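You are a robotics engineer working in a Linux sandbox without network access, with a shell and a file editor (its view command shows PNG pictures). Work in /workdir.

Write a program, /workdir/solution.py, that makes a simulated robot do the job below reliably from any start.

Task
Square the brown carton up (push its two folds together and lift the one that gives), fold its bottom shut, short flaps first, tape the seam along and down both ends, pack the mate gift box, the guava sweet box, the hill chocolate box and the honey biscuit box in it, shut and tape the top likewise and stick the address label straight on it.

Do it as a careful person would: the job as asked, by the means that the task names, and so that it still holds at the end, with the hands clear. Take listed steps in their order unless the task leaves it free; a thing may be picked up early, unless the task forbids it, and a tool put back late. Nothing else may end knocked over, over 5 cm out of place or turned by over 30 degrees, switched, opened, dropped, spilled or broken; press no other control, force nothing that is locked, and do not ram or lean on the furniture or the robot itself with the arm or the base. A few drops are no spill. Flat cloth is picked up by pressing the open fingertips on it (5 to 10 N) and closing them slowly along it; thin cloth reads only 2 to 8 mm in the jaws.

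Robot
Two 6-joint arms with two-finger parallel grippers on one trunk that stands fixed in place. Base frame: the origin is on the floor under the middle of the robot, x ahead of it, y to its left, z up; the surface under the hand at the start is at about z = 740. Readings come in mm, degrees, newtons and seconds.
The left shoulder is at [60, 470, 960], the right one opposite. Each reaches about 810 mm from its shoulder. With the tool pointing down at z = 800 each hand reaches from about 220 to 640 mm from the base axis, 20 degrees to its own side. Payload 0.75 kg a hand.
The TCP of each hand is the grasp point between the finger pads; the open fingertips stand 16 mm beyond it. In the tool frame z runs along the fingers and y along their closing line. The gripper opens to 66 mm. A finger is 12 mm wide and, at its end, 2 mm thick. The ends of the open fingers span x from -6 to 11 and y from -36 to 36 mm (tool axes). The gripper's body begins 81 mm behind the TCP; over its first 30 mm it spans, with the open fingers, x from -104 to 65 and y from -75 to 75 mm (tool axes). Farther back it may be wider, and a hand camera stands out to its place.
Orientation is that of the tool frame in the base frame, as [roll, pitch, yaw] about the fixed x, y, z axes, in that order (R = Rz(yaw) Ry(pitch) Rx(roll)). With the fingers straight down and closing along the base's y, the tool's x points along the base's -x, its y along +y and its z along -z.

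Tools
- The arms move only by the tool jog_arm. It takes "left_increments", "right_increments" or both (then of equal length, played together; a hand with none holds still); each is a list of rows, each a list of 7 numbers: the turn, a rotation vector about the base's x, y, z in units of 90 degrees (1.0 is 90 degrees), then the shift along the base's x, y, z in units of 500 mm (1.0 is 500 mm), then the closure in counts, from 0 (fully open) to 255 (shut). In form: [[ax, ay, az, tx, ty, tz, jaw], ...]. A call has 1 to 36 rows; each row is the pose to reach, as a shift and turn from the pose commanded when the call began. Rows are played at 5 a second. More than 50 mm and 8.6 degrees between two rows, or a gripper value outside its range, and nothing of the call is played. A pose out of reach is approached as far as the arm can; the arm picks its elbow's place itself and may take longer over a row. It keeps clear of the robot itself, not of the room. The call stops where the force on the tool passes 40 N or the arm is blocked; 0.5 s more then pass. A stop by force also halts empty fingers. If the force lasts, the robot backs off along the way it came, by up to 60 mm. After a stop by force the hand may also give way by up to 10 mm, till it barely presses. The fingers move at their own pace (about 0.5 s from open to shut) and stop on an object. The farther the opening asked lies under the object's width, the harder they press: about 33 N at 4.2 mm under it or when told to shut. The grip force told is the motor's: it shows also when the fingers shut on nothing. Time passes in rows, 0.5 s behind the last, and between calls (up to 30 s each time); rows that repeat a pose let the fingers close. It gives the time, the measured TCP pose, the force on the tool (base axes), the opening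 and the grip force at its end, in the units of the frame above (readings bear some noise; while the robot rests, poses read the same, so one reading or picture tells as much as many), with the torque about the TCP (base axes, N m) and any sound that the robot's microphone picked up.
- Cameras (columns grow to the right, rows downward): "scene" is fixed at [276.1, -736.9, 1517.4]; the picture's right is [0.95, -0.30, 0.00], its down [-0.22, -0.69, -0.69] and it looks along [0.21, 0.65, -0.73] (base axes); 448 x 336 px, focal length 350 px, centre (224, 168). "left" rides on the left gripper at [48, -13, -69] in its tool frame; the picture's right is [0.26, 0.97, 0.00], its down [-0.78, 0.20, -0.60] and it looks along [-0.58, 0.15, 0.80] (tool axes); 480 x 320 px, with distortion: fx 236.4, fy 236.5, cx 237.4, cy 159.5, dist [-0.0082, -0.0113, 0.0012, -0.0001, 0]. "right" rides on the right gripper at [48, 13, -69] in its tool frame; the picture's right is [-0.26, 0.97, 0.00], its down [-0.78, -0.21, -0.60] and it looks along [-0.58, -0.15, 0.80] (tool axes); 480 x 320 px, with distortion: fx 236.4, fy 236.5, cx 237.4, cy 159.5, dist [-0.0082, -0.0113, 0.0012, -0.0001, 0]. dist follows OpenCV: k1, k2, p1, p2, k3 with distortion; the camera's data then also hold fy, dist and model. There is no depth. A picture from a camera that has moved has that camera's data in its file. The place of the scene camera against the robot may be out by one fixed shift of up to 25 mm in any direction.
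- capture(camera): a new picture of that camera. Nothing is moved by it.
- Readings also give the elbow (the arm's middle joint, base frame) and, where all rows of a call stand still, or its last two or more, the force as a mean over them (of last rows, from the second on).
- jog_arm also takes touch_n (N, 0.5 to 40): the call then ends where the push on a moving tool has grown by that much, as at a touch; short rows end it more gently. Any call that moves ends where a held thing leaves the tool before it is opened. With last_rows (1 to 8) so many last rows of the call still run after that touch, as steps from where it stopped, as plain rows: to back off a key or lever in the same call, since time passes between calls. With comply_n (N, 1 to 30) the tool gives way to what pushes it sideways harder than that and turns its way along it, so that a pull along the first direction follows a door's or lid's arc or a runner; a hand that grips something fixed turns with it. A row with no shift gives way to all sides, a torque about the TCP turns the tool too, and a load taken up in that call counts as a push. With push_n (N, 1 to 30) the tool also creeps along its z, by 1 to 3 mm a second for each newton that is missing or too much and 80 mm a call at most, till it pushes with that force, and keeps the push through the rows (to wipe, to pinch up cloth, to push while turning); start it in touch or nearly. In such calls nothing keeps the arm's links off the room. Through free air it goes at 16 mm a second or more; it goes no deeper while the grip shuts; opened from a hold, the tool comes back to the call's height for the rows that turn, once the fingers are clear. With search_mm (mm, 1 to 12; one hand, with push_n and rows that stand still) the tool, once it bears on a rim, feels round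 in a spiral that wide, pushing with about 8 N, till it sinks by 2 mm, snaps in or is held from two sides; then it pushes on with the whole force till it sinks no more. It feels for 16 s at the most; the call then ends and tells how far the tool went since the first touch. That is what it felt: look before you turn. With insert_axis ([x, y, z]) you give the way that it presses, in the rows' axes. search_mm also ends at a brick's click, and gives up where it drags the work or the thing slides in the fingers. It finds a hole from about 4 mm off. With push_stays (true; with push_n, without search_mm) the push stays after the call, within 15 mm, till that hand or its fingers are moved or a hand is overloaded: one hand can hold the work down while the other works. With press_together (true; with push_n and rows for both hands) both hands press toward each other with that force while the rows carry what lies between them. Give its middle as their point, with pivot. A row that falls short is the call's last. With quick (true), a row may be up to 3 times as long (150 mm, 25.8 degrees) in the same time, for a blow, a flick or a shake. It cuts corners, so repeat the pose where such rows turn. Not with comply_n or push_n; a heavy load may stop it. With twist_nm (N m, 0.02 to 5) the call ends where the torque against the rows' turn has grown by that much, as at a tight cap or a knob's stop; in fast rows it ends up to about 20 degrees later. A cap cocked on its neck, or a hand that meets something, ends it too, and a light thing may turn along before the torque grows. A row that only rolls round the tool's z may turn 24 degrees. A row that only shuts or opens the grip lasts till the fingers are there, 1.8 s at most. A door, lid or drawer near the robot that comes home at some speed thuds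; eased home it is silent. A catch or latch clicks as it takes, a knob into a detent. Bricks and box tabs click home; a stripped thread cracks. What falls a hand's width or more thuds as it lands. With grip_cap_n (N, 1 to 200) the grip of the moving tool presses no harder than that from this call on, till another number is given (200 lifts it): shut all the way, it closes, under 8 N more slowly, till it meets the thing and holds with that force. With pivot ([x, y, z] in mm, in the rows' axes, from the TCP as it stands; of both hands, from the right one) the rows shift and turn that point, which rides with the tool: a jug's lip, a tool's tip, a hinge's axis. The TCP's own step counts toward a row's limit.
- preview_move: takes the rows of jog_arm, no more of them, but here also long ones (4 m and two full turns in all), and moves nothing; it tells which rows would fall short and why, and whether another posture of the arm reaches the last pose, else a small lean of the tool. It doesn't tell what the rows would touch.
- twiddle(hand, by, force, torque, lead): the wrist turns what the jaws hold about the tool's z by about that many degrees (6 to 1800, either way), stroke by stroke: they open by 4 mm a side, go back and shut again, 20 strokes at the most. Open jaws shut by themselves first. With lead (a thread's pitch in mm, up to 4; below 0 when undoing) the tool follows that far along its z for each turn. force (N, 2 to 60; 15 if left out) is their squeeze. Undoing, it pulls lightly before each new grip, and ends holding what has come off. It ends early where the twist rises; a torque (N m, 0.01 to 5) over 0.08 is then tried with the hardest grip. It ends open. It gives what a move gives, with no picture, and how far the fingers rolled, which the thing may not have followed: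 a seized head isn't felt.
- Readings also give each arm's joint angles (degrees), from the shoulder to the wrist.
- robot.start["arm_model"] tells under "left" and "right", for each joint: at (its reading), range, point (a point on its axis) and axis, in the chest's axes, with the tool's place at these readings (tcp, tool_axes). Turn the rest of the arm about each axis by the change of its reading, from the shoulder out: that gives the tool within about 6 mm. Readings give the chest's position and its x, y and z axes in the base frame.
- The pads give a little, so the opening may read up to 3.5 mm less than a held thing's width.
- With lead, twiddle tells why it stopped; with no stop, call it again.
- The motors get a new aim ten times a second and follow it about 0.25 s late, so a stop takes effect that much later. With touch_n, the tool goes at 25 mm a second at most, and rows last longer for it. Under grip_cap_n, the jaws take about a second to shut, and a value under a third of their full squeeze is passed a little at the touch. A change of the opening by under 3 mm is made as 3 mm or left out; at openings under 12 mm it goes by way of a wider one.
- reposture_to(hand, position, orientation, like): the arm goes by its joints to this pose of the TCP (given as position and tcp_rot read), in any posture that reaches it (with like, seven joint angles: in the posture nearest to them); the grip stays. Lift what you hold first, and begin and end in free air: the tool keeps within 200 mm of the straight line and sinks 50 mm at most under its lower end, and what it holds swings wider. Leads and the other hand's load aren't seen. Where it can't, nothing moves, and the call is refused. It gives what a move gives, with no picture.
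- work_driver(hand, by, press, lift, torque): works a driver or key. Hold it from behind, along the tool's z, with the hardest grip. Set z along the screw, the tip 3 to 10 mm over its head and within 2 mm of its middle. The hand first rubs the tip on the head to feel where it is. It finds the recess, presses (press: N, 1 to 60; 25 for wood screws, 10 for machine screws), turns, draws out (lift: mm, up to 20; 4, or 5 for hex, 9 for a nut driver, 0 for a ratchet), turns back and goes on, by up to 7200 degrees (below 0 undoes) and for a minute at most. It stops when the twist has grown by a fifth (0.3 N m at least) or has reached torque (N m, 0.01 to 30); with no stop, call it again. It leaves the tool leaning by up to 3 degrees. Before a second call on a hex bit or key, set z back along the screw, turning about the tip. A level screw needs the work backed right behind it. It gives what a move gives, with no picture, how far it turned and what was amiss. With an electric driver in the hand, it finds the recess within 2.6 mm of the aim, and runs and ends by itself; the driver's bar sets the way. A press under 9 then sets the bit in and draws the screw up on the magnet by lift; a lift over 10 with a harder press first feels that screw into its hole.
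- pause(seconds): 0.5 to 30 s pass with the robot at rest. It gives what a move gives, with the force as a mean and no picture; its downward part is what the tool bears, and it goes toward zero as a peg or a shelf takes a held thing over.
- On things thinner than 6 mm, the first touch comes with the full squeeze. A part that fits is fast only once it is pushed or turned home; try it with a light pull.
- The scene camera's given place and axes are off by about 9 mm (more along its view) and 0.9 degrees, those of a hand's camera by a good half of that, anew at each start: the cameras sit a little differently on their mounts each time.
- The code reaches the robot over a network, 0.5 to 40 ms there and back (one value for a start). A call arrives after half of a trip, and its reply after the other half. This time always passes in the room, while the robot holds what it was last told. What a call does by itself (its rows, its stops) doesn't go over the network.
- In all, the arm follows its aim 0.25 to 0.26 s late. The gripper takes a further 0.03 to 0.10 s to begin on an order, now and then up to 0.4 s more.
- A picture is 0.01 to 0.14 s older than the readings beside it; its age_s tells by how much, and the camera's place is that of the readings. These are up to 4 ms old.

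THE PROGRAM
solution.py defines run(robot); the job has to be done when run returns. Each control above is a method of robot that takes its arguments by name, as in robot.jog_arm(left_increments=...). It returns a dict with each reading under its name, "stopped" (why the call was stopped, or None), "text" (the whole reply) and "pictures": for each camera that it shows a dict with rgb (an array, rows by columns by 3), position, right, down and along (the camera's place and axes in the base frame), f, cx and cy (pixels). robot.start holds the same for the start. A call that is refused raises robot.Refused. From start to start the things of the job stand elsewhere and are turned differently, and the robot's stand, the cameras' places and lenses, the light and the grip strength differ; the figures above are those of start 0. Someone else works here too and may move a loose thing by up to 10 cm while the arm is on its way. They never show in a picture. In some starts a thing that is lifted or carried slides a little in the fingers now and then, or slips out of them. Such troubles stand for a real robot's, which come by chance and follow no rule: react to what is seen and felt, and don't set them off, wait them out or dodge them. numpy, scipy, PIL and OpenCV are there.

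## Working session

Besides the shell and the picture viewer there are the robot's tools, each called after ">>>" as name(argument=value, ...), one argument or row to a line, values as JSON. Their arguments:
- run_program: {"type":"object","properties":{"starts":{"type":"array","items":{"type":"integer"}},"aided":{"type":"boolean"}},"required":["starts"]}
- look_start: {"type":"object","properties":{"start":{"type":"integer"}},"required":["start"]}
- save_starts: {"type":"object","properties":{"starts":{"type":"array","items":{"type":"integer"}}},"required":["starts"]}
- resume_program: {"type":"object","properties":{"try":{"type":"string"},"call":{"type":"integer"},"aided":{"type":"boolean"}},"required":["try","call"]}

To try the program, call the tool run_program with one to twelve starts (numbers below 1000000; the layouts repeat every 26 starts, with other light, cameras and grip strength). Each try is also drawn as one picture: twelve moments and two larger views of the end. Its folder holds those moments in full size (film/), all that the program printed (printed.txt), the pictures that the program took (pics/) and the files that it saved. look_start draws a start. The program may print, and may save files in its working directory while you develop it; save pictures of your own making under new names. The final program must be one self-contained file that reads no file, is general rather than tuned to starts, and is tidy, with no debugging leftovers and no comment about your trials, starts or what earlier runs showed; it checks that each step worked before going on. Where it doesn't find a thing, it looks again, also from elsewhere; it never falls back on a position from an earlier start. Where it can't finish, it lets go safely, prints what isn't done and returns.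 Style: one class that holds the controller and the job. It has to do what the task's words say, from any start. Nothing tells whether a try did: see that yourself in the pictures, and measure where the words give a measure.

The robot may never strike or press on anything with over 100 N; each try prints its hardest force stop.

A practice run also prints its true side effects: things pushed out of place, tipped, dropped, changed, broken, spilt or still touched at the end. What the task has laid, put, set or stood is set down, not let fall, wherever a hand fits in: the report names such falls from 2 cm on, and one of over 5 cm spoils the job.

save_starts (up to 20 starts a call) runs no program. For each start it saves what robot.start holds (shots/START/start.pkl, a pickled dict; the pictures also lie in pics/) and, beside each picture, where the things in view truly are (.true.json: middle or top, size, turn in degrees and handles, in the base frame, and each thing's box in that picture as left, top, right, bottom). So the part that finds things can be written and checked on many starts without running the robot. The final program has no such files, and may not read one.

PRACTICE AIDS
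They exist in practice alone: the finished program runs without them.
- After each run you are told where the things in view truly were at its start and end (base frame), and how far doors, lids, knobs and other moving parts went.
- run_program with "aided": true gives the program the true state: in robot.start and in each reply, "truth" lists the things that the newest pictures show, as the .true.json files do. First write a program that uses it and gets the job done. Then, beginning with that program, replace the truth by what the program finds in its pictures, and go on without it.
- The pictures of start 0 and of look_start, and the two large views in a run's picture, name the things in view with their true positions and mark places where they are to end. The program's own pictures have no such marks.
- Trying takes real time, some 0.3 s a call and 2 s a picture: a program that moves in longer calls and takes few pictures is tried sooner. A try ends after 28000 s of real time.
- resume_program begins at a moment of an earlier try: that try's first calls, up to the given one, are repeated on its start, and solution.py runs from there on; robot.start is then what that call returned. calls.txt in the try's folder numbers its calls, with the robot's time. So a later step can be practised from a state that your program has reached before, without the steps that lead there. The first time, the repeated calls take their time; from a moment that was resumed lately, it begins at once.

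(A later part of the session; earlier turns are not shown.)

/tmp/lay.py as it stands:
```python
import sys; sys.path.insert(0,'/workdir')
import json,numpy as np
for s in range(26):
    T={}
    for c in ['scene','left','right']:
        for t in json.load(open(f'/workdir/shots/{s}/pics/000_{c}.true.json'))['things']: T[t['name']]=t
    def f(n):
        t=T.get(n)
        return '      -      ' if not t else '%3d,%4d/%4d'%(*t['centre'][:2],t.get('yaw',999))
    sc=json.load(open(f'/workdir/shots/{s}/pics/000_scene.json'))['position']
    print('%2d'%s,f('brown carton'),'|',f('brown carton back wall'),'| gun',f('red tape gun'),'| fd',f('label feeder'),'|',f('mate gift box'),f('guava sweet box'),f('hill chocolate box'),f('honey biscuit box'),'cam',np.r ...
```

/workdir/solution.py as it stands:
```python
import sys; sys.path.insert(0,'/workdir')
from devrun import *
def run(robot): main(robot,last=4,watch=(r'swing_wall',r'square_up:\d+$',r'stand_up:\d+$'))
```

View /workdir/runs/074_start0/film.png

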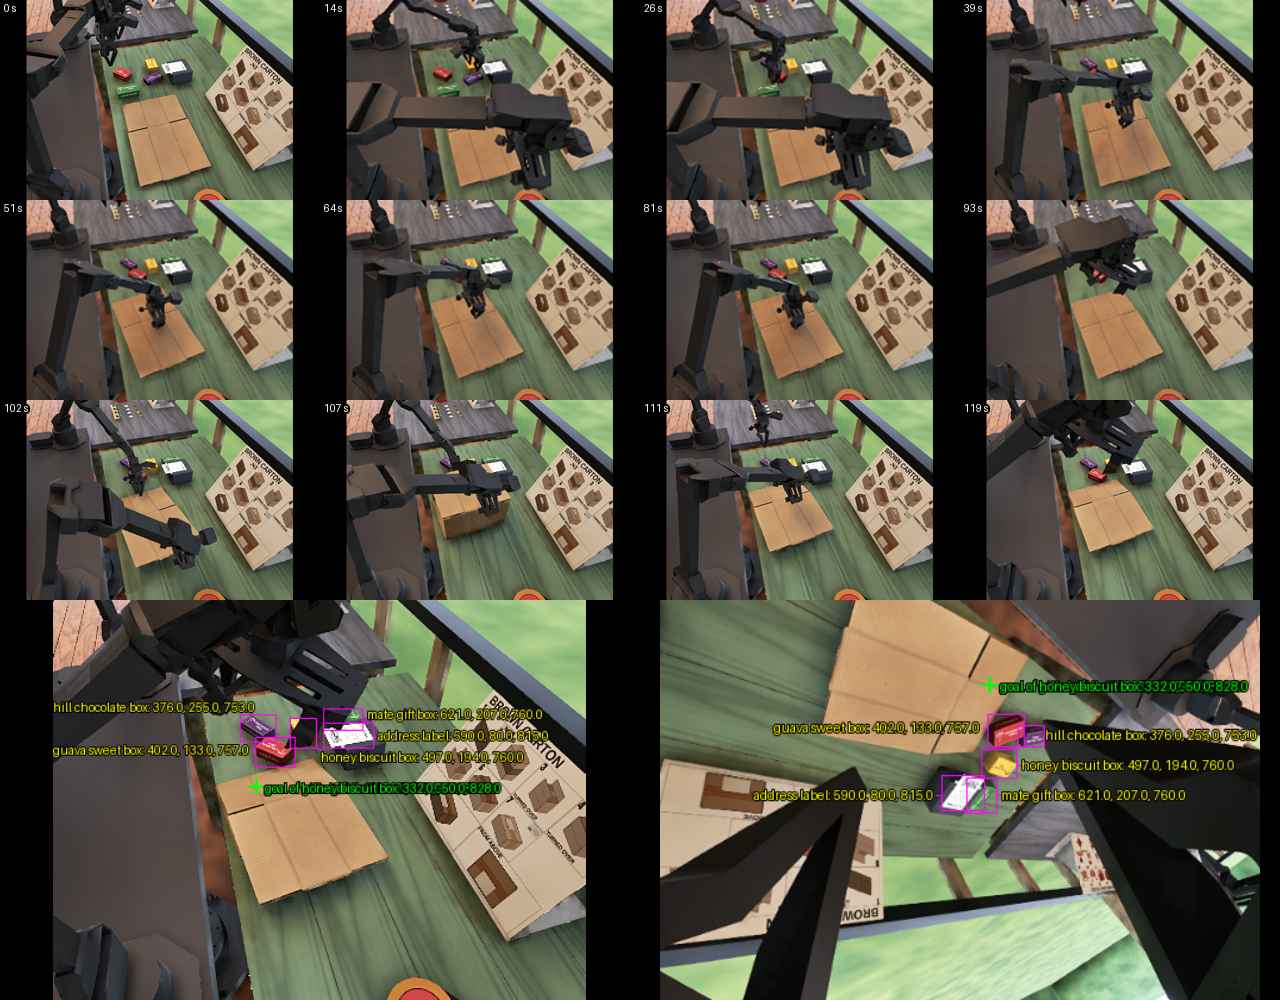

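```bash
cd /workdir; ls runs/040_* runs/030_* | head -40; grep -l "135" runs/*/solution.py 2>/dev/null | tr '\n' ' '; python3 /tmp/lay.py 2>/dev/null | cut -c1-200 | head -30
```

```text
runs/030_start13:
a0.png
a1.png
a2.png
a3.png
a4.png
a5.png
calls.txt
film
film.png
l0.png
pics
printed.txt
r0.png
solution.py
state.pkl

runs/040_start13:
a1.png
a2.png
a3.png
a4.png
calls.txt
film
film.png
pics
printed.txt
solution.py
state.pkl
runs/017_start0/solution.py runs/026_start13/solution.py runs/031_start13/solution.py runs/036_start13/solution.py runs/037_start13/solution.py runs/038_start13/solution.py runs/039_start13/solution.py runs/040_start13/solution.py runs/055_start13/solution.py runs/062_start13/solution.py  0 420,-165/ -90 | 420,-335/ 999 | gun       -       | fd 616,  80/ -90 | 330,  25/   0 326, 167/ 131 481,  93/-162 497, 194/ -89 cam [ 276 -737 1517]
 1 329,-183/ -99 | 303,-351/ 999 | gun       -       | fd       -       | 477,  21/ -14 274, 159/  28 513, 188/  13 391, 173/ -62 cam [  95 -852 1401]
 2       -       | 454,-349/ 999 | gun       -       | fd 640, -33/ -74 | 314,  30/  -4 356, 133/-132       -       498,  -6/   7 cam [ 319 -913 1523]
 3 476,-256/ -83 | 497,-424/ 999 | gun       -       | fd       -       | 324, -43/  24 347, 118/ 129 494, -44/   0 519,  78/ -84 cam [  55 -807 1350]
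 4 335,-196/-101 | 302,-362/ 999 | gun       -       | fd       -       | 294,  30/   0 277, 142/ -92 454,  35/  64 406, 173/  -2 cam [  99 -752 1428]
 5 379,-136/ -87 | 387,-306/ 999 | gun       -       | fd 663, 125/ -60 | 461,  54/   5 477, 296/  -6 331, 128/ 149 307, 262/ 112 cam [ 241 -607 1634]
 6 370,-215/ -90 | 370,-385/ 999 | gun       -       | fd       -       | 280, -25/   0 307,  71/-127 415, -25/   0 456, 152/ 101 cam [ 113 -841 1412]
 7 439,-205/ -92 | 433,-374/ 999 | gun       -       | fd       -       | 318, -27/  -4 358, 186/  -2 471,   8/ -81 355,  84/  12 cam [ 360  529 1428]
 8 380,-300/ -79 | 413,-467/ 999 | gun 520,-660/   8 | fd       -       | 313, -84/  12 387, 151/ 157 454,-103/-156 456,  20/  30 cam [  64  441 1942]
 9 395,-171/ -76 | 435,-337/ 999 | gun       -       | fd 575, 112/ -85 | 264,  30/  23 378, 274/ -16 397,  36/  12 369, 173/ -35 cam [ -50  216 1654]
10 377,-176/ -60 | 461,-323/ 999 | gun       -       | fd 602,  81/ -71 | 276,  67/ 119 387, 202/ 169 590, -94/ -45 415,  88/ -10 cam [ 311 -781 1463]
11 420,-115/ -90 | 420,-285/ 999 | gun       -       | fd       -       | 330,  75/   0 341, 250/-101 469, 135/ 170 518, 261/-157 cam [ 178 -730 1435]
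12 496, -83/ -73 | 544,-246/ 999 | gun       -       | fd 681, 161/ -88 | 337, 122/  16 299, 292/  13 510, 159/ -25 495, 317/  56 cam [ 209 -529 1550]
13 417, -67/ -90 | 416,-237/ 999 | gun       -       | fd 638, 121/ -76 | 360, 134/  50 309, 264/-138 490, 172/ -16 434, 314/ -30 cam [ 252  654 1486]
14 444,-158/-115 | 373,-312/ 999 | gun       -       | fd 646, 111/ -74 | 337,  62/ -10 323, 180/   4 464,  93/ -25 505, 211/  21 cam [ 200 -655 1508]
15       -       | 403,-332/ 999 | gun       -       | fd       -       | 382,  14/  -8       -       514,  15/   5 433, 121/ -19 cam [-487 1115 2093]
16       -       | 320,-235/ 999 | gun       -       | fd 516, 180/ -90 | 247, 227/-108 417, 314/ -87 356,  89/ 175 365, 225/   0 cam [-188  470 1482]
17 370,-215/ -90 | 370,-385/ 999 | gun       -       | fd       -       | 280, -25/   0 278, 112/-129 422,  80/ 162 446, 164/   9 cam [  16  335 1567]
18 370,-165/ -90 | 370,-335/ 999 | gun       -       | fd 566,  80/ -90 | 280,  25/   0 318, 157/  76 415,  25/   0 438, 138/ -57 cam [ 119 -830 1360]
19 408,-221/ -66 | 478,-376/ 999 | gun       -       | fd 616, -40/-120 | 266, 100/  93 317, -18/  32 373, 202/  66 446,  -2/  -9 cam [ 280 -814 1508]
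20 426,-142/-112 | 363,-300/ 999 | gun       -       | fd 655, 132/ -98 | 349,  78/  10 326, 238/-137 516,  47/  19 458, 236/  -9 cam [ -325 -1038  1956]
21 349,-123/ -89 | 351,-293/ 999 | gun       -       | fd       -       | 322,  70/ -12 327, 191/ 104 450, 109/-105 475, 276/-139 cam [ 263 -646 1642]
22 324,-202/ -82 | 348,-371/ 999 | gun 439,-550/  19 | fd       -       | 280,  26/ -13 253, 120/  -9 419,  56/ -17 412, 209/ -40 cam [  22 -748 1429]
23 286, -71/ -85 | 300,-240/ 999 | gun       -       | fd 639, 110/-106 | 299, 113/ 177 255, 266/  22 423,  95/  -1 455, 224/ -26 cam [ 124  449 1619]
24 335,-102/ -87 | 343,-271/ 999 | gun       -       | fd 633, 129/ -91 | 271, 113/   0 335, 355/ -62 397, 147/-112 459, 270/  76 cam [  94  494 1576]
25 339,-183/ -90 | 340,-353/ 999 | gun       -       | fd 564, 155/ -76 | 279,  32/ -12 409,  66/ 112 534, -31/  22 425, 213/ 172 cam [ 180 -224 1740]
```

```bash
cd /workdir; for r in 036 037 038 039 040 ; do echo "=== $r"; wc -l runs/${r}_start13/solution.py; done; grep -n -i "overf\|135\|def " runs/040_start13/solution.py | head -20; ls -d runs/0[0-4]* | tr '\n' ' '; grep -l "pinch\|fold" runs/0[0-4]*/solution.py | tr '\n' ' '
```

```text
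=== 036
28 runs/036_start13/solution.py
=== 037
28 runs/037_start13/solution.py
=== 038
29 runs/038_start13/solution.py
=== 039
24 runs/039_start13/solution.py
=== 040
23 runs/040_start13/solution.py
3:def wipe(h,c,l,n,a,w=66,r=50,dz=0,tau=0,back=0,dn=15):
8:def run(robot):
20:    for k,seq in enumerate([((8,14),(16,24),(24,34)),((36,46),(48,58),(60,66)),((75,66),(90,66)),((105,66),(120,66),(135,66))]):
runs/003_start0 runs/004_start0 runs/005_start0 runs/006_start0 runs/007_start0 runs/008_start13 runs/009_start13 runs/010_start13 runs/011_start13 runs/012_start13 runs/013_start24 runs/014_start13 runs/014_start39 runs/014_start65 runs/014_start91 runs/015_start0 runs/016_start0 runs/017_start0 runs/018_start0 runs/019_start0 runs/020_start0 runs/021_start0 runs/022_start13 runs/023_start13 runs/024_start13 runs/025_start13 runs/026_start13 runs/027_start13 runs/028_start13 runs/029_start13 runs/030_start13 runs/031_start13 runs/032_start13 runs/033_start13 runs/034_start13 runs/035_start13 runs/036_start13 runs/037_start13 runs/038_start13 runs/039_start13 runs/040_start13 runs/041_start13 runs/042_start13 runs/043_start13 runs/044_start13 runs/045_start13 runs/046_start13 runs/047_start13 runs/048_start13 runs/049_start13 runs/028_start13/solution.py runs/039_start13/solution.py runs/040_start13/solution.py 
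```

```bash
cd /workdir; for r in 010 011 012 022 023; do echo "=== $r"; cat runs/${r}_start13/solution.py | cut -c1-220; done | head -150
```

```text
=== 010
import sys; sys.path.insert(0,'/workdir')
from dev import *
def tilt(t): return frame(A(0,np.sin(np.radians(t)),-np.cos(np.radians(t))),Y)
def run(robot):
    d=Dev(robot)
    RL=tilt(-35); RR=tilt(35)
    tipL=A(0,33,16); tipR=A(0,-33,16)
    d.play({'right':d.jpath('right',A(417,-372,790)-RR@tipR,RR,0),'left':d.jpath('left',A(417,66,790)-RL@tipL,RL,0)})
    d.both([A(417,66,765)-RL@tipL],[A(417,-372,765)-RR@tipR],step=10)
    d.settle({'left':(A(417,66,765)-RL@tipL,RL),'right':(A(417,-372,765)-RR@tipR,RR)})
    for k in range(6):
        d.both([d.c('left')-Z*5],[d.c('right')-Z*5],quiet=True)
        print('tips',d.tip('left',tipL),d.r['left_force'],d.tip('right',tipR),d.r['right_force'])
    d.cap('left','l0'); d.cap('right','r0')
    pr=d.tip('right',tipR); pr[2]+=9
    d.settle({'right':(pr-RR@tipR,RR)})
    d.cap('right','r1')
    for k in range(9):
        d.both([d.c('left')+A(-2,-5,0)],[d.c('right')+A(0,10 if k<5 else 6,0 if k<5 else 6)],step=4,hold=2)
        d.cap('right','s%d'%k); d.carton()
    d.cap('left','l1')
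=== 011
import sys; sys.path.insert(0,'/workdir')
from dev import *
def tilt(t): return frame(A(0,np.sin(np.radians(t)),-np.cos(np.radians(t))),Y)
def run(robot):
    d=Dev(robot)
    RL=tilt(-28); RR=tilt(35)
    tipL=A(0,0,16); tipR=A(0,-33,16)
    d.play({'right':d.jpath('right',A(419,-368,790)-RR@tipR,RR,0),'left':d.jpath('left',A(420,62,790)-RL@tipL,RL,255)},quiet=True)
    d.both([d.c('left')-Z*32],[d.c('right')-Z*32],step=10,quiet=True)
    for h,t in (('left',tipL),('right',tipR)):
        d.go(h,d.c(h)-Z*35,step=5,touch_n=4); print('tip',d.tip(h,t))
    pr=d.tip('right',tipR); pr[2]+=8.5
    d.go('right',d.c('right')+Z*12,quiet=True)
    d.settle({'right':(pr-RR@tipR,RR)},rot=False,tol=2)
    d.go('left',d.c('left')+A(-6,-8,-2))
    d.go('right',d.c('right')+A(-3,60,0),step=8); d.show('left')
    d.cap('right'); d.carton()
    c0=d.c('right')+RR@tipR; pre=c0[1]-d.tip('right',tipR)[1]; print('pre',pre)
    for phi,pl in ((5,pre),(8,pre),(15,20),(30,10),(50,10),(70,10)):
        a=np.radians(phi); Rk=Rx(min(15,phi/2))@RR
        d.go('right',(c0+A(0,170*(1-np.cos(a))+pl-pre,170*np.sin(a)-6)-Rk@tipR,Rk),step=6,hold=1)
        d.show('left')
        d.cap('scene','s%d'%phi); d.carton()
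    d.go('left',d.c('left')+A(0,90,80))
    d.cap('scene','t0'); d.carton()
    for phi in (90,110,130):
        a=np.radians(phi); Rk=Rx(15-(phi-70)/2)@RR
        d.go('right',(c0+A(0,170*(1-np.cos(a))+5-pre,170*np.sin(a)-10)-Rk@tipR,Rk),step=6,hold=1)
        d.cap('scene','t%d'%phi); d.carton()
    d.go('right',d.c('right')+A(0,-100,90),step=8,hold=2)
    d.cap('scene','u0'); d.carton()
    d.call('pause',seconds=5)
    d.cap('scene','u1'); d.carton()
=== 012
import sys; sys.path.insert(0,'/workdir')
from dev import *
def tilt(t): return frame(A(0,np.sin(np.radians(t)),-np.cos(np.radians(t))),Y)
def run(robot):
    d=Dev(robot)
    RL=tilt(-28); RR=tilt(35)
    tipL=A(0,0,16); tipR=A(0,-33,16)
    d.play({'right':d.jpath('right',A(419,-368,790)-RR@tipR,RR,0),'left':d.jpath('left',A(420,62,790)-RL@tipL,RL,255)},quiet=True)
    d.both([d.c('left')-Z*32],[d.c('right')-Z*32],step=10,quiet=True)
    for h,t in (('left',tipL),('right',tipR)):
        d.touch(h,-Z); print('tip',d.tip(h,t))
    pr=d.tip('right',tipR); pr[2]+=8.5
    d.go('right',d.c('right')+Z*12,quiet=True)
    d.settle({'right':(pr-RR@tipR,RR)},rot=False,tol=2)
    d.go('left',d.c('left')+A(-6,-8,-2))
    d.go('right',d.c('right')+A(-3,60,0),step=8); d.show('left')
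    d.cap('right'); d.carton()
    c0=d.c('right')+RR@tipR; pre=c0[1]-d.tip('right',tipR)[1]; print('pre',pre)
    for phi,pl in ((5,pre),(8,pre),(15,20),(30,10),(50,10),(70,10)):
        a=np.radians(phi); Rk=Rx(min(15,phi/2))@RR
        d.go('right',(c0+A(0,170*(1-np.cos(a))+pl-pre,170*np.sin(a)-6)-Rk@tipR,Rk),step=6,hold=1)
        d.show('left')
        d.cap('scene','s%d'%phi); d.carton()
    d.go('left',d.c('left')+A(0,90,80))
    d.cap('scene','t0'); d.carton()
    for phi in (90,110,130):
        a=np.radians(phi); Rk=Rx(15-(phi-70)/2)@RR
        d.go('right',(c0+A(0,170*(1-np.cos(a))+5-pre,170*np.sin(a)-10)-Rk@tipR,Rk),step=6,hold=1)
        d.cap('scene','t%d'%phi); d.carton()
    d.go('right',d.c('right')+A(0,-100,90),step=8,hold=2)
    d.cap('scene','u0'); d.carton()
    d.call('pause',seconds=5)
    d.cap('scene','u1'); d.carton()
=== 022
import sys; sys.path.insert(0,'/workdir')
from dev import *
def tilt(t): return frame(A(0,np.sin(np.radians(t)),-np.cos(np.radians(t))),Y)
def run(robot):
    d=Dev(robot,(14,19))
    RL=tilt(-35); RR=tilt(35)
    tipL=A(0,33,16); tipR=A(0,-33,16)
    def st(tag,pic=None):
        d.cap('scene',pic); c=d.truth['brown carton']
        print(tag,'L',d.tip('left',tipL),d.F('left'),'R',d.tip('right',tipR),d.F('right'),'lw',d.ang('left wall'),c['centre'],c['yaw'],c['tilt'])
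    t0=d.tip('right',tipR); a0=np.radians(9.1); H=t0-170*A(0,-np.cos(a0),np.sin(a0))
    def at(phi,pre,r=165):
        a=np.radians(phi); return (H+r*A(0,-np.cos(a),np.sin(a))+A(0,pre,6)-RR@tipR,RR)
    d.go('right',at(14,14),at(20,10),step=8,hold=1,quiet=True); st('20')
    c=d.c('left'); d.play({'left':[(c+RL@Y*33*k/6,RL,255*k/6) for k in range(1,7)]},quiet=True); tipL=A(0,0,16); st('shut')
    last=20
    for phi in (45,70,90):
        d.go('right',*[at(a,8) for a in np.linspace(last,phi,5)[1:]],step=12,hold=1,quiet=True); last=phi; st(phi,'s%d'%phi)
    d.go('right',d.c('right')+A(0,-70,20),step=10,hold=3,quiet=True); st('free','t0')
    d.call('pause',seconds=5); st('free5','t1')
=== 023
import sys; sys.path.insert(0,'/workdir')
from dev import *
def tilt(t): return frame(A(0,np.sin(np.radians(t)),-np.cos(np.radians(t))),Y)
def run(robot):
    d=Dev(robot,(22,29))
    RL=tilt(-35); RR=tilt(35)
    tipR=A(0,-33,16)
    def st(tag,pic=None):
        d.cap('scene',pic); c=d.truth['brown carton']
        print(tag,'R',d.tip('right',tipR),d.F('right'),'lw',d.ang('left wall'),c['centre'],c['yaw'],c['tilt'],d.truth['brown carton back wall']['centre'])
    d.go('left',d.c('left')+A(0,30,60),d.c('left')+A(-40,130,160),quiet=True)
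    st('a')
    d.go('right',d.c('right')+A(0,10,-45),step=8,hold=2,quiet=True); st('down','s0')
    for k in range(4):
        d.go('right',d.c('right')+A(0,-12,20),step=8,hold=2,quiet=True); st('up')
    d.go('right',d.c('right')+A(0,0,30),step=8,hold=2,quiet=True); st('free','s1')
    for dz in (70,):
        b=d.truth['brown carton back wall']['centre']
        d.go('right',(A(b[0],b[1]-60,945)-RR@tipR,RR),quiet=True)
        d.go('right',(A(b[0],b[1]-60,b[2]-3)-RR@tipR,RR),step=10,quiet=True); st('on')
```

```bash
cd /workdir; for r in 012 022 023 024 025; do echo "=== $r"; [ $r -ge 24 ] && cat runs/${r}_start13/solution.py | cut -c1-220; cat runs/${r}_start13/printed.txt | cut -c1-230 | tail -32; done | head -150
```

```text
=== 012
#9  l p [411.3  64.6 759. ] e [-2.7  3.1  2.4] [-0.2 -0.4 -0. ] F [-2.4  3.1  1.6] w 0.0 q [42 43 90 39 34 11]
  carton [416.0, -67.0, 742.0] yaw -90.0 tilt 0 bbf 0 btf 0 bw 178 fbf 0 ftf 0 lbf 0 ltf 0 lw 2
pre -0.02000038117330405
#11  r p [ 411.6 -287.5  815.6] e [-4.4  3.4 -4.6] [ 1.   0.4 -0.2] F [ 3.   0.7 -3.6] w 66.0 q [  9  24 119  57  47 -34]
#11  l p [411.3  64.5 759. ] e [-2.7  3.   2.4] [-0.2 -0.4 -0.1] F [-2.9  4.3  1.5] w 0.0 q [42 43 90 39 34 11]
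  carton [416.0, -67.0, 742.0] yaw -90.0 tilt 0 bbf 0 btf 0 bw 178 fbf 0 ftf 0 lbf 0 ltf 0 lw 2
#13  r p [ 412.3 -288.   825.8] e [-3.7  2.8 -3.6] [ 1.2  0.3 -0.1] F [ 1.8  0.6 -4. ] w 66.0 q [  9  23 119  58  49 -35]
#13  l p [411.4  64.4 759. ] e [-2.6  2.9  2.4] [-0.2 -0.4 -0.1] F [-2.7  3.8  1.2] w 0.0 q [42 43 90 39 34 11]
  carton [417.0, -68.0, 742.0] yaw -90.0 tilt 0 bbf 0 btf 0 bw 178 fbf 0 ftf 0 lbf 0 ltf 0 lw 2
#15  r p [ 412.  -269.9  844.5] e [-4.  -1.2 -6.2] [ 0.8  0.5 -0.7] F [-0.1  0.  -4.6] w 66.0 q [ 10  21 119  61  51 -34]
#15  l p [411.4  64.2 759. ] e [-2.6  2.7  2.4] [-0.2 -0.4 -0.1] F [-2.3  3.   0.9] w 0.0 q [42 43 90 39 34 11]
  carton [417.0, -68.0, 742.0] yaw -90.0 tilt 0 bbf 0 btf 0 bw 178 fbf 0 ftf 0 lbf 0 ltf 0 lw 2
#17  r p [ 412.4 -262.1  887.9] e [-3.6  4.1 -5.2] [ 0.8  0.4 -0.4] F [ 3.2  1.3 -4.5] w 66.0 q [  8  17 118  65  58 -35]
#17  l p [411.5  64.1 758.7] e [-2.5  2.6  2.1] [-0.2 -0.5 -0.1] F [-1.9  3.4  1.9] w 0.0 q [42 43 90 39 34 11]
  carton [417.0, -68.0, 742.0] yaw -90.0 tilt 0 bbf 0 btf 0 bw 178 fbf 0 ftf 0 lbf 0 ltf 0 lw 2
#19  r p [ 413.8 -228.1  930.8] e [-2.2  0.2 -7.6] [ 0.8  0.7 -0.8] F [ 1.2 -0.3 -3.8] w 66.0 q [ 14  13 114  63  58 -23]
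#19  l p [411.5  64.  758.7] e [-2.5  2.5  2.1] [-0.2 -0.5 -0.1] F [-1.3  2.5  2.4] w 0.0 q [42 43 90 39 34 11]
  carton [417.0, -68.0, 742.0] yaw -90.0 tilt 0 bbf 0 btf 0 bw 178 fbf 0 ftf 0 lbf 0 ltf 0 lw 2
#21  r p [ 415.  -177.1  958.6] e [-1.   0.1 -9.3] [ 0.6  0.7 -0.7] F [ 0.8 -1.  -3.9] w 66.0 q [ 21  13 108  61  55 -13]
#21  l p [411.6  63.9 758.7] e [-2.4  2.4  2.1] [-0.2 -0.5 -0.1] F [-1.9  2.5  2.2] w 0.0 q [42 43 90 39 34 11]
  carton [417.0, -68.0, 742.0] yaw -90.0 tilt 0 bbf 0 btf 0 bw 178 fbf 0 ftf 0 lbf 0 ltf 0 lw 2
#23  l p [411.7 148.8 834.8] e [-2.3 -2.7 -1.8] [-0.2  0.1  0.2] F [ 6.  -3.7 -3. ] w 0.0 q [ 33  26 103  38  41   6]
  carton [417.0, -68.0, 742.0] yaw -90.0 tilt 0 bbf 0 btf 0 bw 178 fbf -0 ftf 0 lbf 0 ltf 0 lw 2
#25  r p [ 415.3 -119.2  970.2] e [-0.7 -1.2 -1.8] [ 1.  -0.3 -0.1] F [-5.6 -4.7 -0.7] w 66.0 q [32 16 96 44 53  9]
  carton [417.0, -68.0, 742.0] yaw -90.0 tilt 0 bbf 0 btf 0 bw 178 fbf -0 ftf 0 lbf 0 ltf 0 lw 2
#27  r p [417.  -55.2 955.5] e [ 1.  -0.9 -3.2] [ 0.7 -0.3 -0.1] F [-5.1 -5.9 -1.2] w 66.0 q [41 26 79 27 57 30]
  carton [417.0, -68.0, 742.0] yaw -90.0 tilt 0 bbf 0 btf 0 bw 178 fbf -0 ftf 0 lbf 0 ltf 0 lw 2
#29  r p [416.9   0.3 920.3] e [ 0.9 -1.5 -4.8] [ 0.6 -0.4  0. ] F [-6.4 -9.3 -0.1] w 66.0 q [48 40 58 14 66 44]
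  carton [417.0, -68.0, 742.0] yaw -90.0 tilt 0 bbf 0 btf 0 bw 178 fbf -0 ftf 0 lbf 0 ltf 0 lw 2
#31  r p [ 417.2  -92.4 1003.7] e [  1.2   5.8 -11.4] [ 0.3  0.2 -0. ] F [7.5 6.7 1.2] w 66.0 q [41 23 71 16 73 38]
  carton [417.0, -68.0, 742.0] yaw -90.0 tilt 0 bbf 0 btf 0 bw 178 fbf -0 ftf 0 lbf 0 ltf 0 lw 2
  carton [417.0, -68.0, 742.0] yaw -90.0 tilt 0 bbf 0 btf 0 bw 178 fbf -0 ftf 0 lbf 0 ltf 0 lw 2
=== 022
20 L [426.   73.1 747.3] [-1.5  8.   2.1] R [ 424.6 -332.9  797.1] [-0.3 -9.1 -4.2] lw 14.8 [425.0, -50.0, 744.0] -91.0 1
shut L [432.2  72.8 751.8] [5.  5.1 4.9] R [ 425.  -332.6  798.6] [-1.2 -9.7 -1.6] lw 18.4 [428.0, -51.0, 742.0] -91.0 0
45 L [432.3  74.1 751.9] [1.9 6.9 5.5] R [ 427.8 -295.6  861. ] [ -2.7 -10.4   2.5] lw 43.4 [428.0, -52.0, 742.0] -91.0 0
70 L [432.2  74.2 751.5] [2.2 4.7 1.6] R [ 428.2 -224.8  907.2] [-4.5 -6.1  3.4] lw 73.0 [428.0, -54.0, 742.0] -91.0 0
90 L [433.1  74.5 751.8] [0.8 4.6 1. ] R [ 429.9 -173.2  911.1] [-3.4 -6.5  1.9] lw 107.5 [428.0, -100.0, 746.0] -91.0 1
free L [420.5  62.9 752.2] [-0.7  1.1  1.1] R [ 424.2 -227.5  928.3] [ 6.2  3.  -0.8] lw 37.2 [423.0, -67.0, 742.0] -90.0 0
free5 L [420.3  62.5 752.2] [-0.7  0.9  1. ] R [ 423.7 -227.9  928.4] [ 5.8  2.9 -0.9] lw 37.2 [423.0, -67.0, 742.0] -90.0 0
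=== 023
a R [ 424.4 -163.9  912.2] [-4.8 -3.2 -0.1] lw 101.8 [421.0, -77.0, 742.0] -89.0 0 [421.0, -42.0, 912.0]
down R [ 427.  -130.5  900.1] [ 1.5  6.3 18.4] lw 114.1 [421.0, -77.0, 742.0] -89.0 0 [420.0, -7.0, 901.0]
up R [ 427.1 -147.3  906.8] [ 4.   5.7 12.2] lw 107.8 [421.0, -77.0, 742.0] -89.0 0 [420.0, -25.0, 907.0]
up R [ 425.8 -167.6  912.3] [4.7 3.5 5.1] lw 100.4 [421.0, -77.0, 742.0] -89.0 0 [421.0, -46.0, 913.0]
up R [ 422.9 -183.5  920.8] [ 5.4  3.  -2.1] lw 48.2 [421.0, -74.0, 742.0] -89.0 0 [423.0, -188.0, 872.0]
up R [ 420.9 -196.6  938. ] [ 0.4  0.5 -3.6] lw 46.9 [421.0, -74.0, 742.0] -89.0 0 [423.0, -191.0, 870.0]
free R [ 421.3 -196.3  967.5] [ 0.3  0.7 -3.8] lw 46.9 [421.0, -74.0, 742.0] -89.0 0 [423.0, -191.0, 870.0]
on R [ 424.  -246.7  869.7] [ 1.4 -0.2  3.1] lw 44.9 [421.0, -73.0, 742.0] -89.0 0 [423.0, -193.0, 866.0]
=== 024
import sys; sys.path.insert(0,'/workdir')
from dev import *
def tilt(t): return frame(A(0,np.sin(np.radians(t)),-np.cos(np.radians(t))),Y)
def run(robot):
    d=Dev(robot,(22,29))
    RR=tilt(35); tipR=A(0,-33,16)
    def st(tag,pic=None):
        d.cap('scene',pic); c=d.truth['brown carton']
        print(tag,'R',d.tip('right',tipR),d.F('right'),'lw',d.ang('left wall'),c['centre'],c['yaw'],c['tilt'])
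    d.go('left',d.c('left')+A(0,30,60),d.c('left')+A(-40,150,200),quiet=True)
    H=A(421,-197,744)
    def at(phi,r=160):
        a=np.radians(phi); return (H+r*A(0,-np.cos(a),np.sin(a))-RR@tipR,RR)
    for top in (130,140):
        d.go('right',*[at(a) for a in np.linspace(102,top,5)],step=12,hold=1,quiet=True); st(top,'s%d'%top)
        d.go('right',*[at(a,165) for a in np.linspace(top,95,5)],at(92,210),step=12,hold=3,quiet=True); st('free','t%d'%top)
        if d.ang('left wall')<75: break
        b=d.truth['brown carton back wall']['centre']; H[1]=d.truth['brown carton']['centre'][1]-120
        f=d.ang('left wall'); d.go('right',at(f+5,200),at(f+5,160),step=10,quiet=True)
Traceback (most recent call last):
  File "solution.py", line 15, in run
    d.go('right',*[at(a) for a in np.linspace(102,top,5)],step=12,hold=1,quiet=True); st(top,'s%d'%top)
                                                                                      ~~^^^^^^^^^^^^^^^
  File "solution.py", line 8, in st
    d.cap('scene',pic); c=d.truth['brown carton']
                          ~~~~~~~^^^^^^^^^^^^^^^^
KeyError: 'brown carton'
=== 025
import sys; sys.path.insert(0,'/workdir')
from dev import *
def tilt(t): return frame(A(0,np.sin(np.radians(t)),-np.cos(np.radians(t))),Y)
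def run(robot):
    d=Dev(robot,(24,32))
    RR=tilt(35); tipR=A(0,-33,16)
    H=A(421,-211,744)
    def at(phi,r=160):
        a=np.radians(phi); return (H+r*A(0,-np.cos(a),np.sin(a))-RR@tipR,RR)
    d.go('right',*[at(a,168) for a in np.linspace(130,95,5)],at(92,210),step=12,hold=3,quiet=True); d.state('free',pic='a0')
    d.go('right',d.c('right')+A(-20,-150,30),quiet=True); d.state('free',pic='a1')
    d.call('pause',seconds=15); d.state('free',pic='a2')
#34 free back [422.0, -153.0, 907.0] None None bbf 0 btf 0 bw 108 fbf 0 lbf -0 ltf -0 lw 72 rbf -0 rtf -0 rw 72
#36 free back [422.0, -155.0, 907.0] None None bbf 0 btf 0 bw 109 lbf -0 ltf -0 lw 71 rbf -0 rtf -0 rw 71
#38 free back [422.0, -155.0, 907.0] None None bbf 0 btf 0 bw 109 lbf -0 ltf -0 lw 71 rbf -0 rtf -0 rw 71
```

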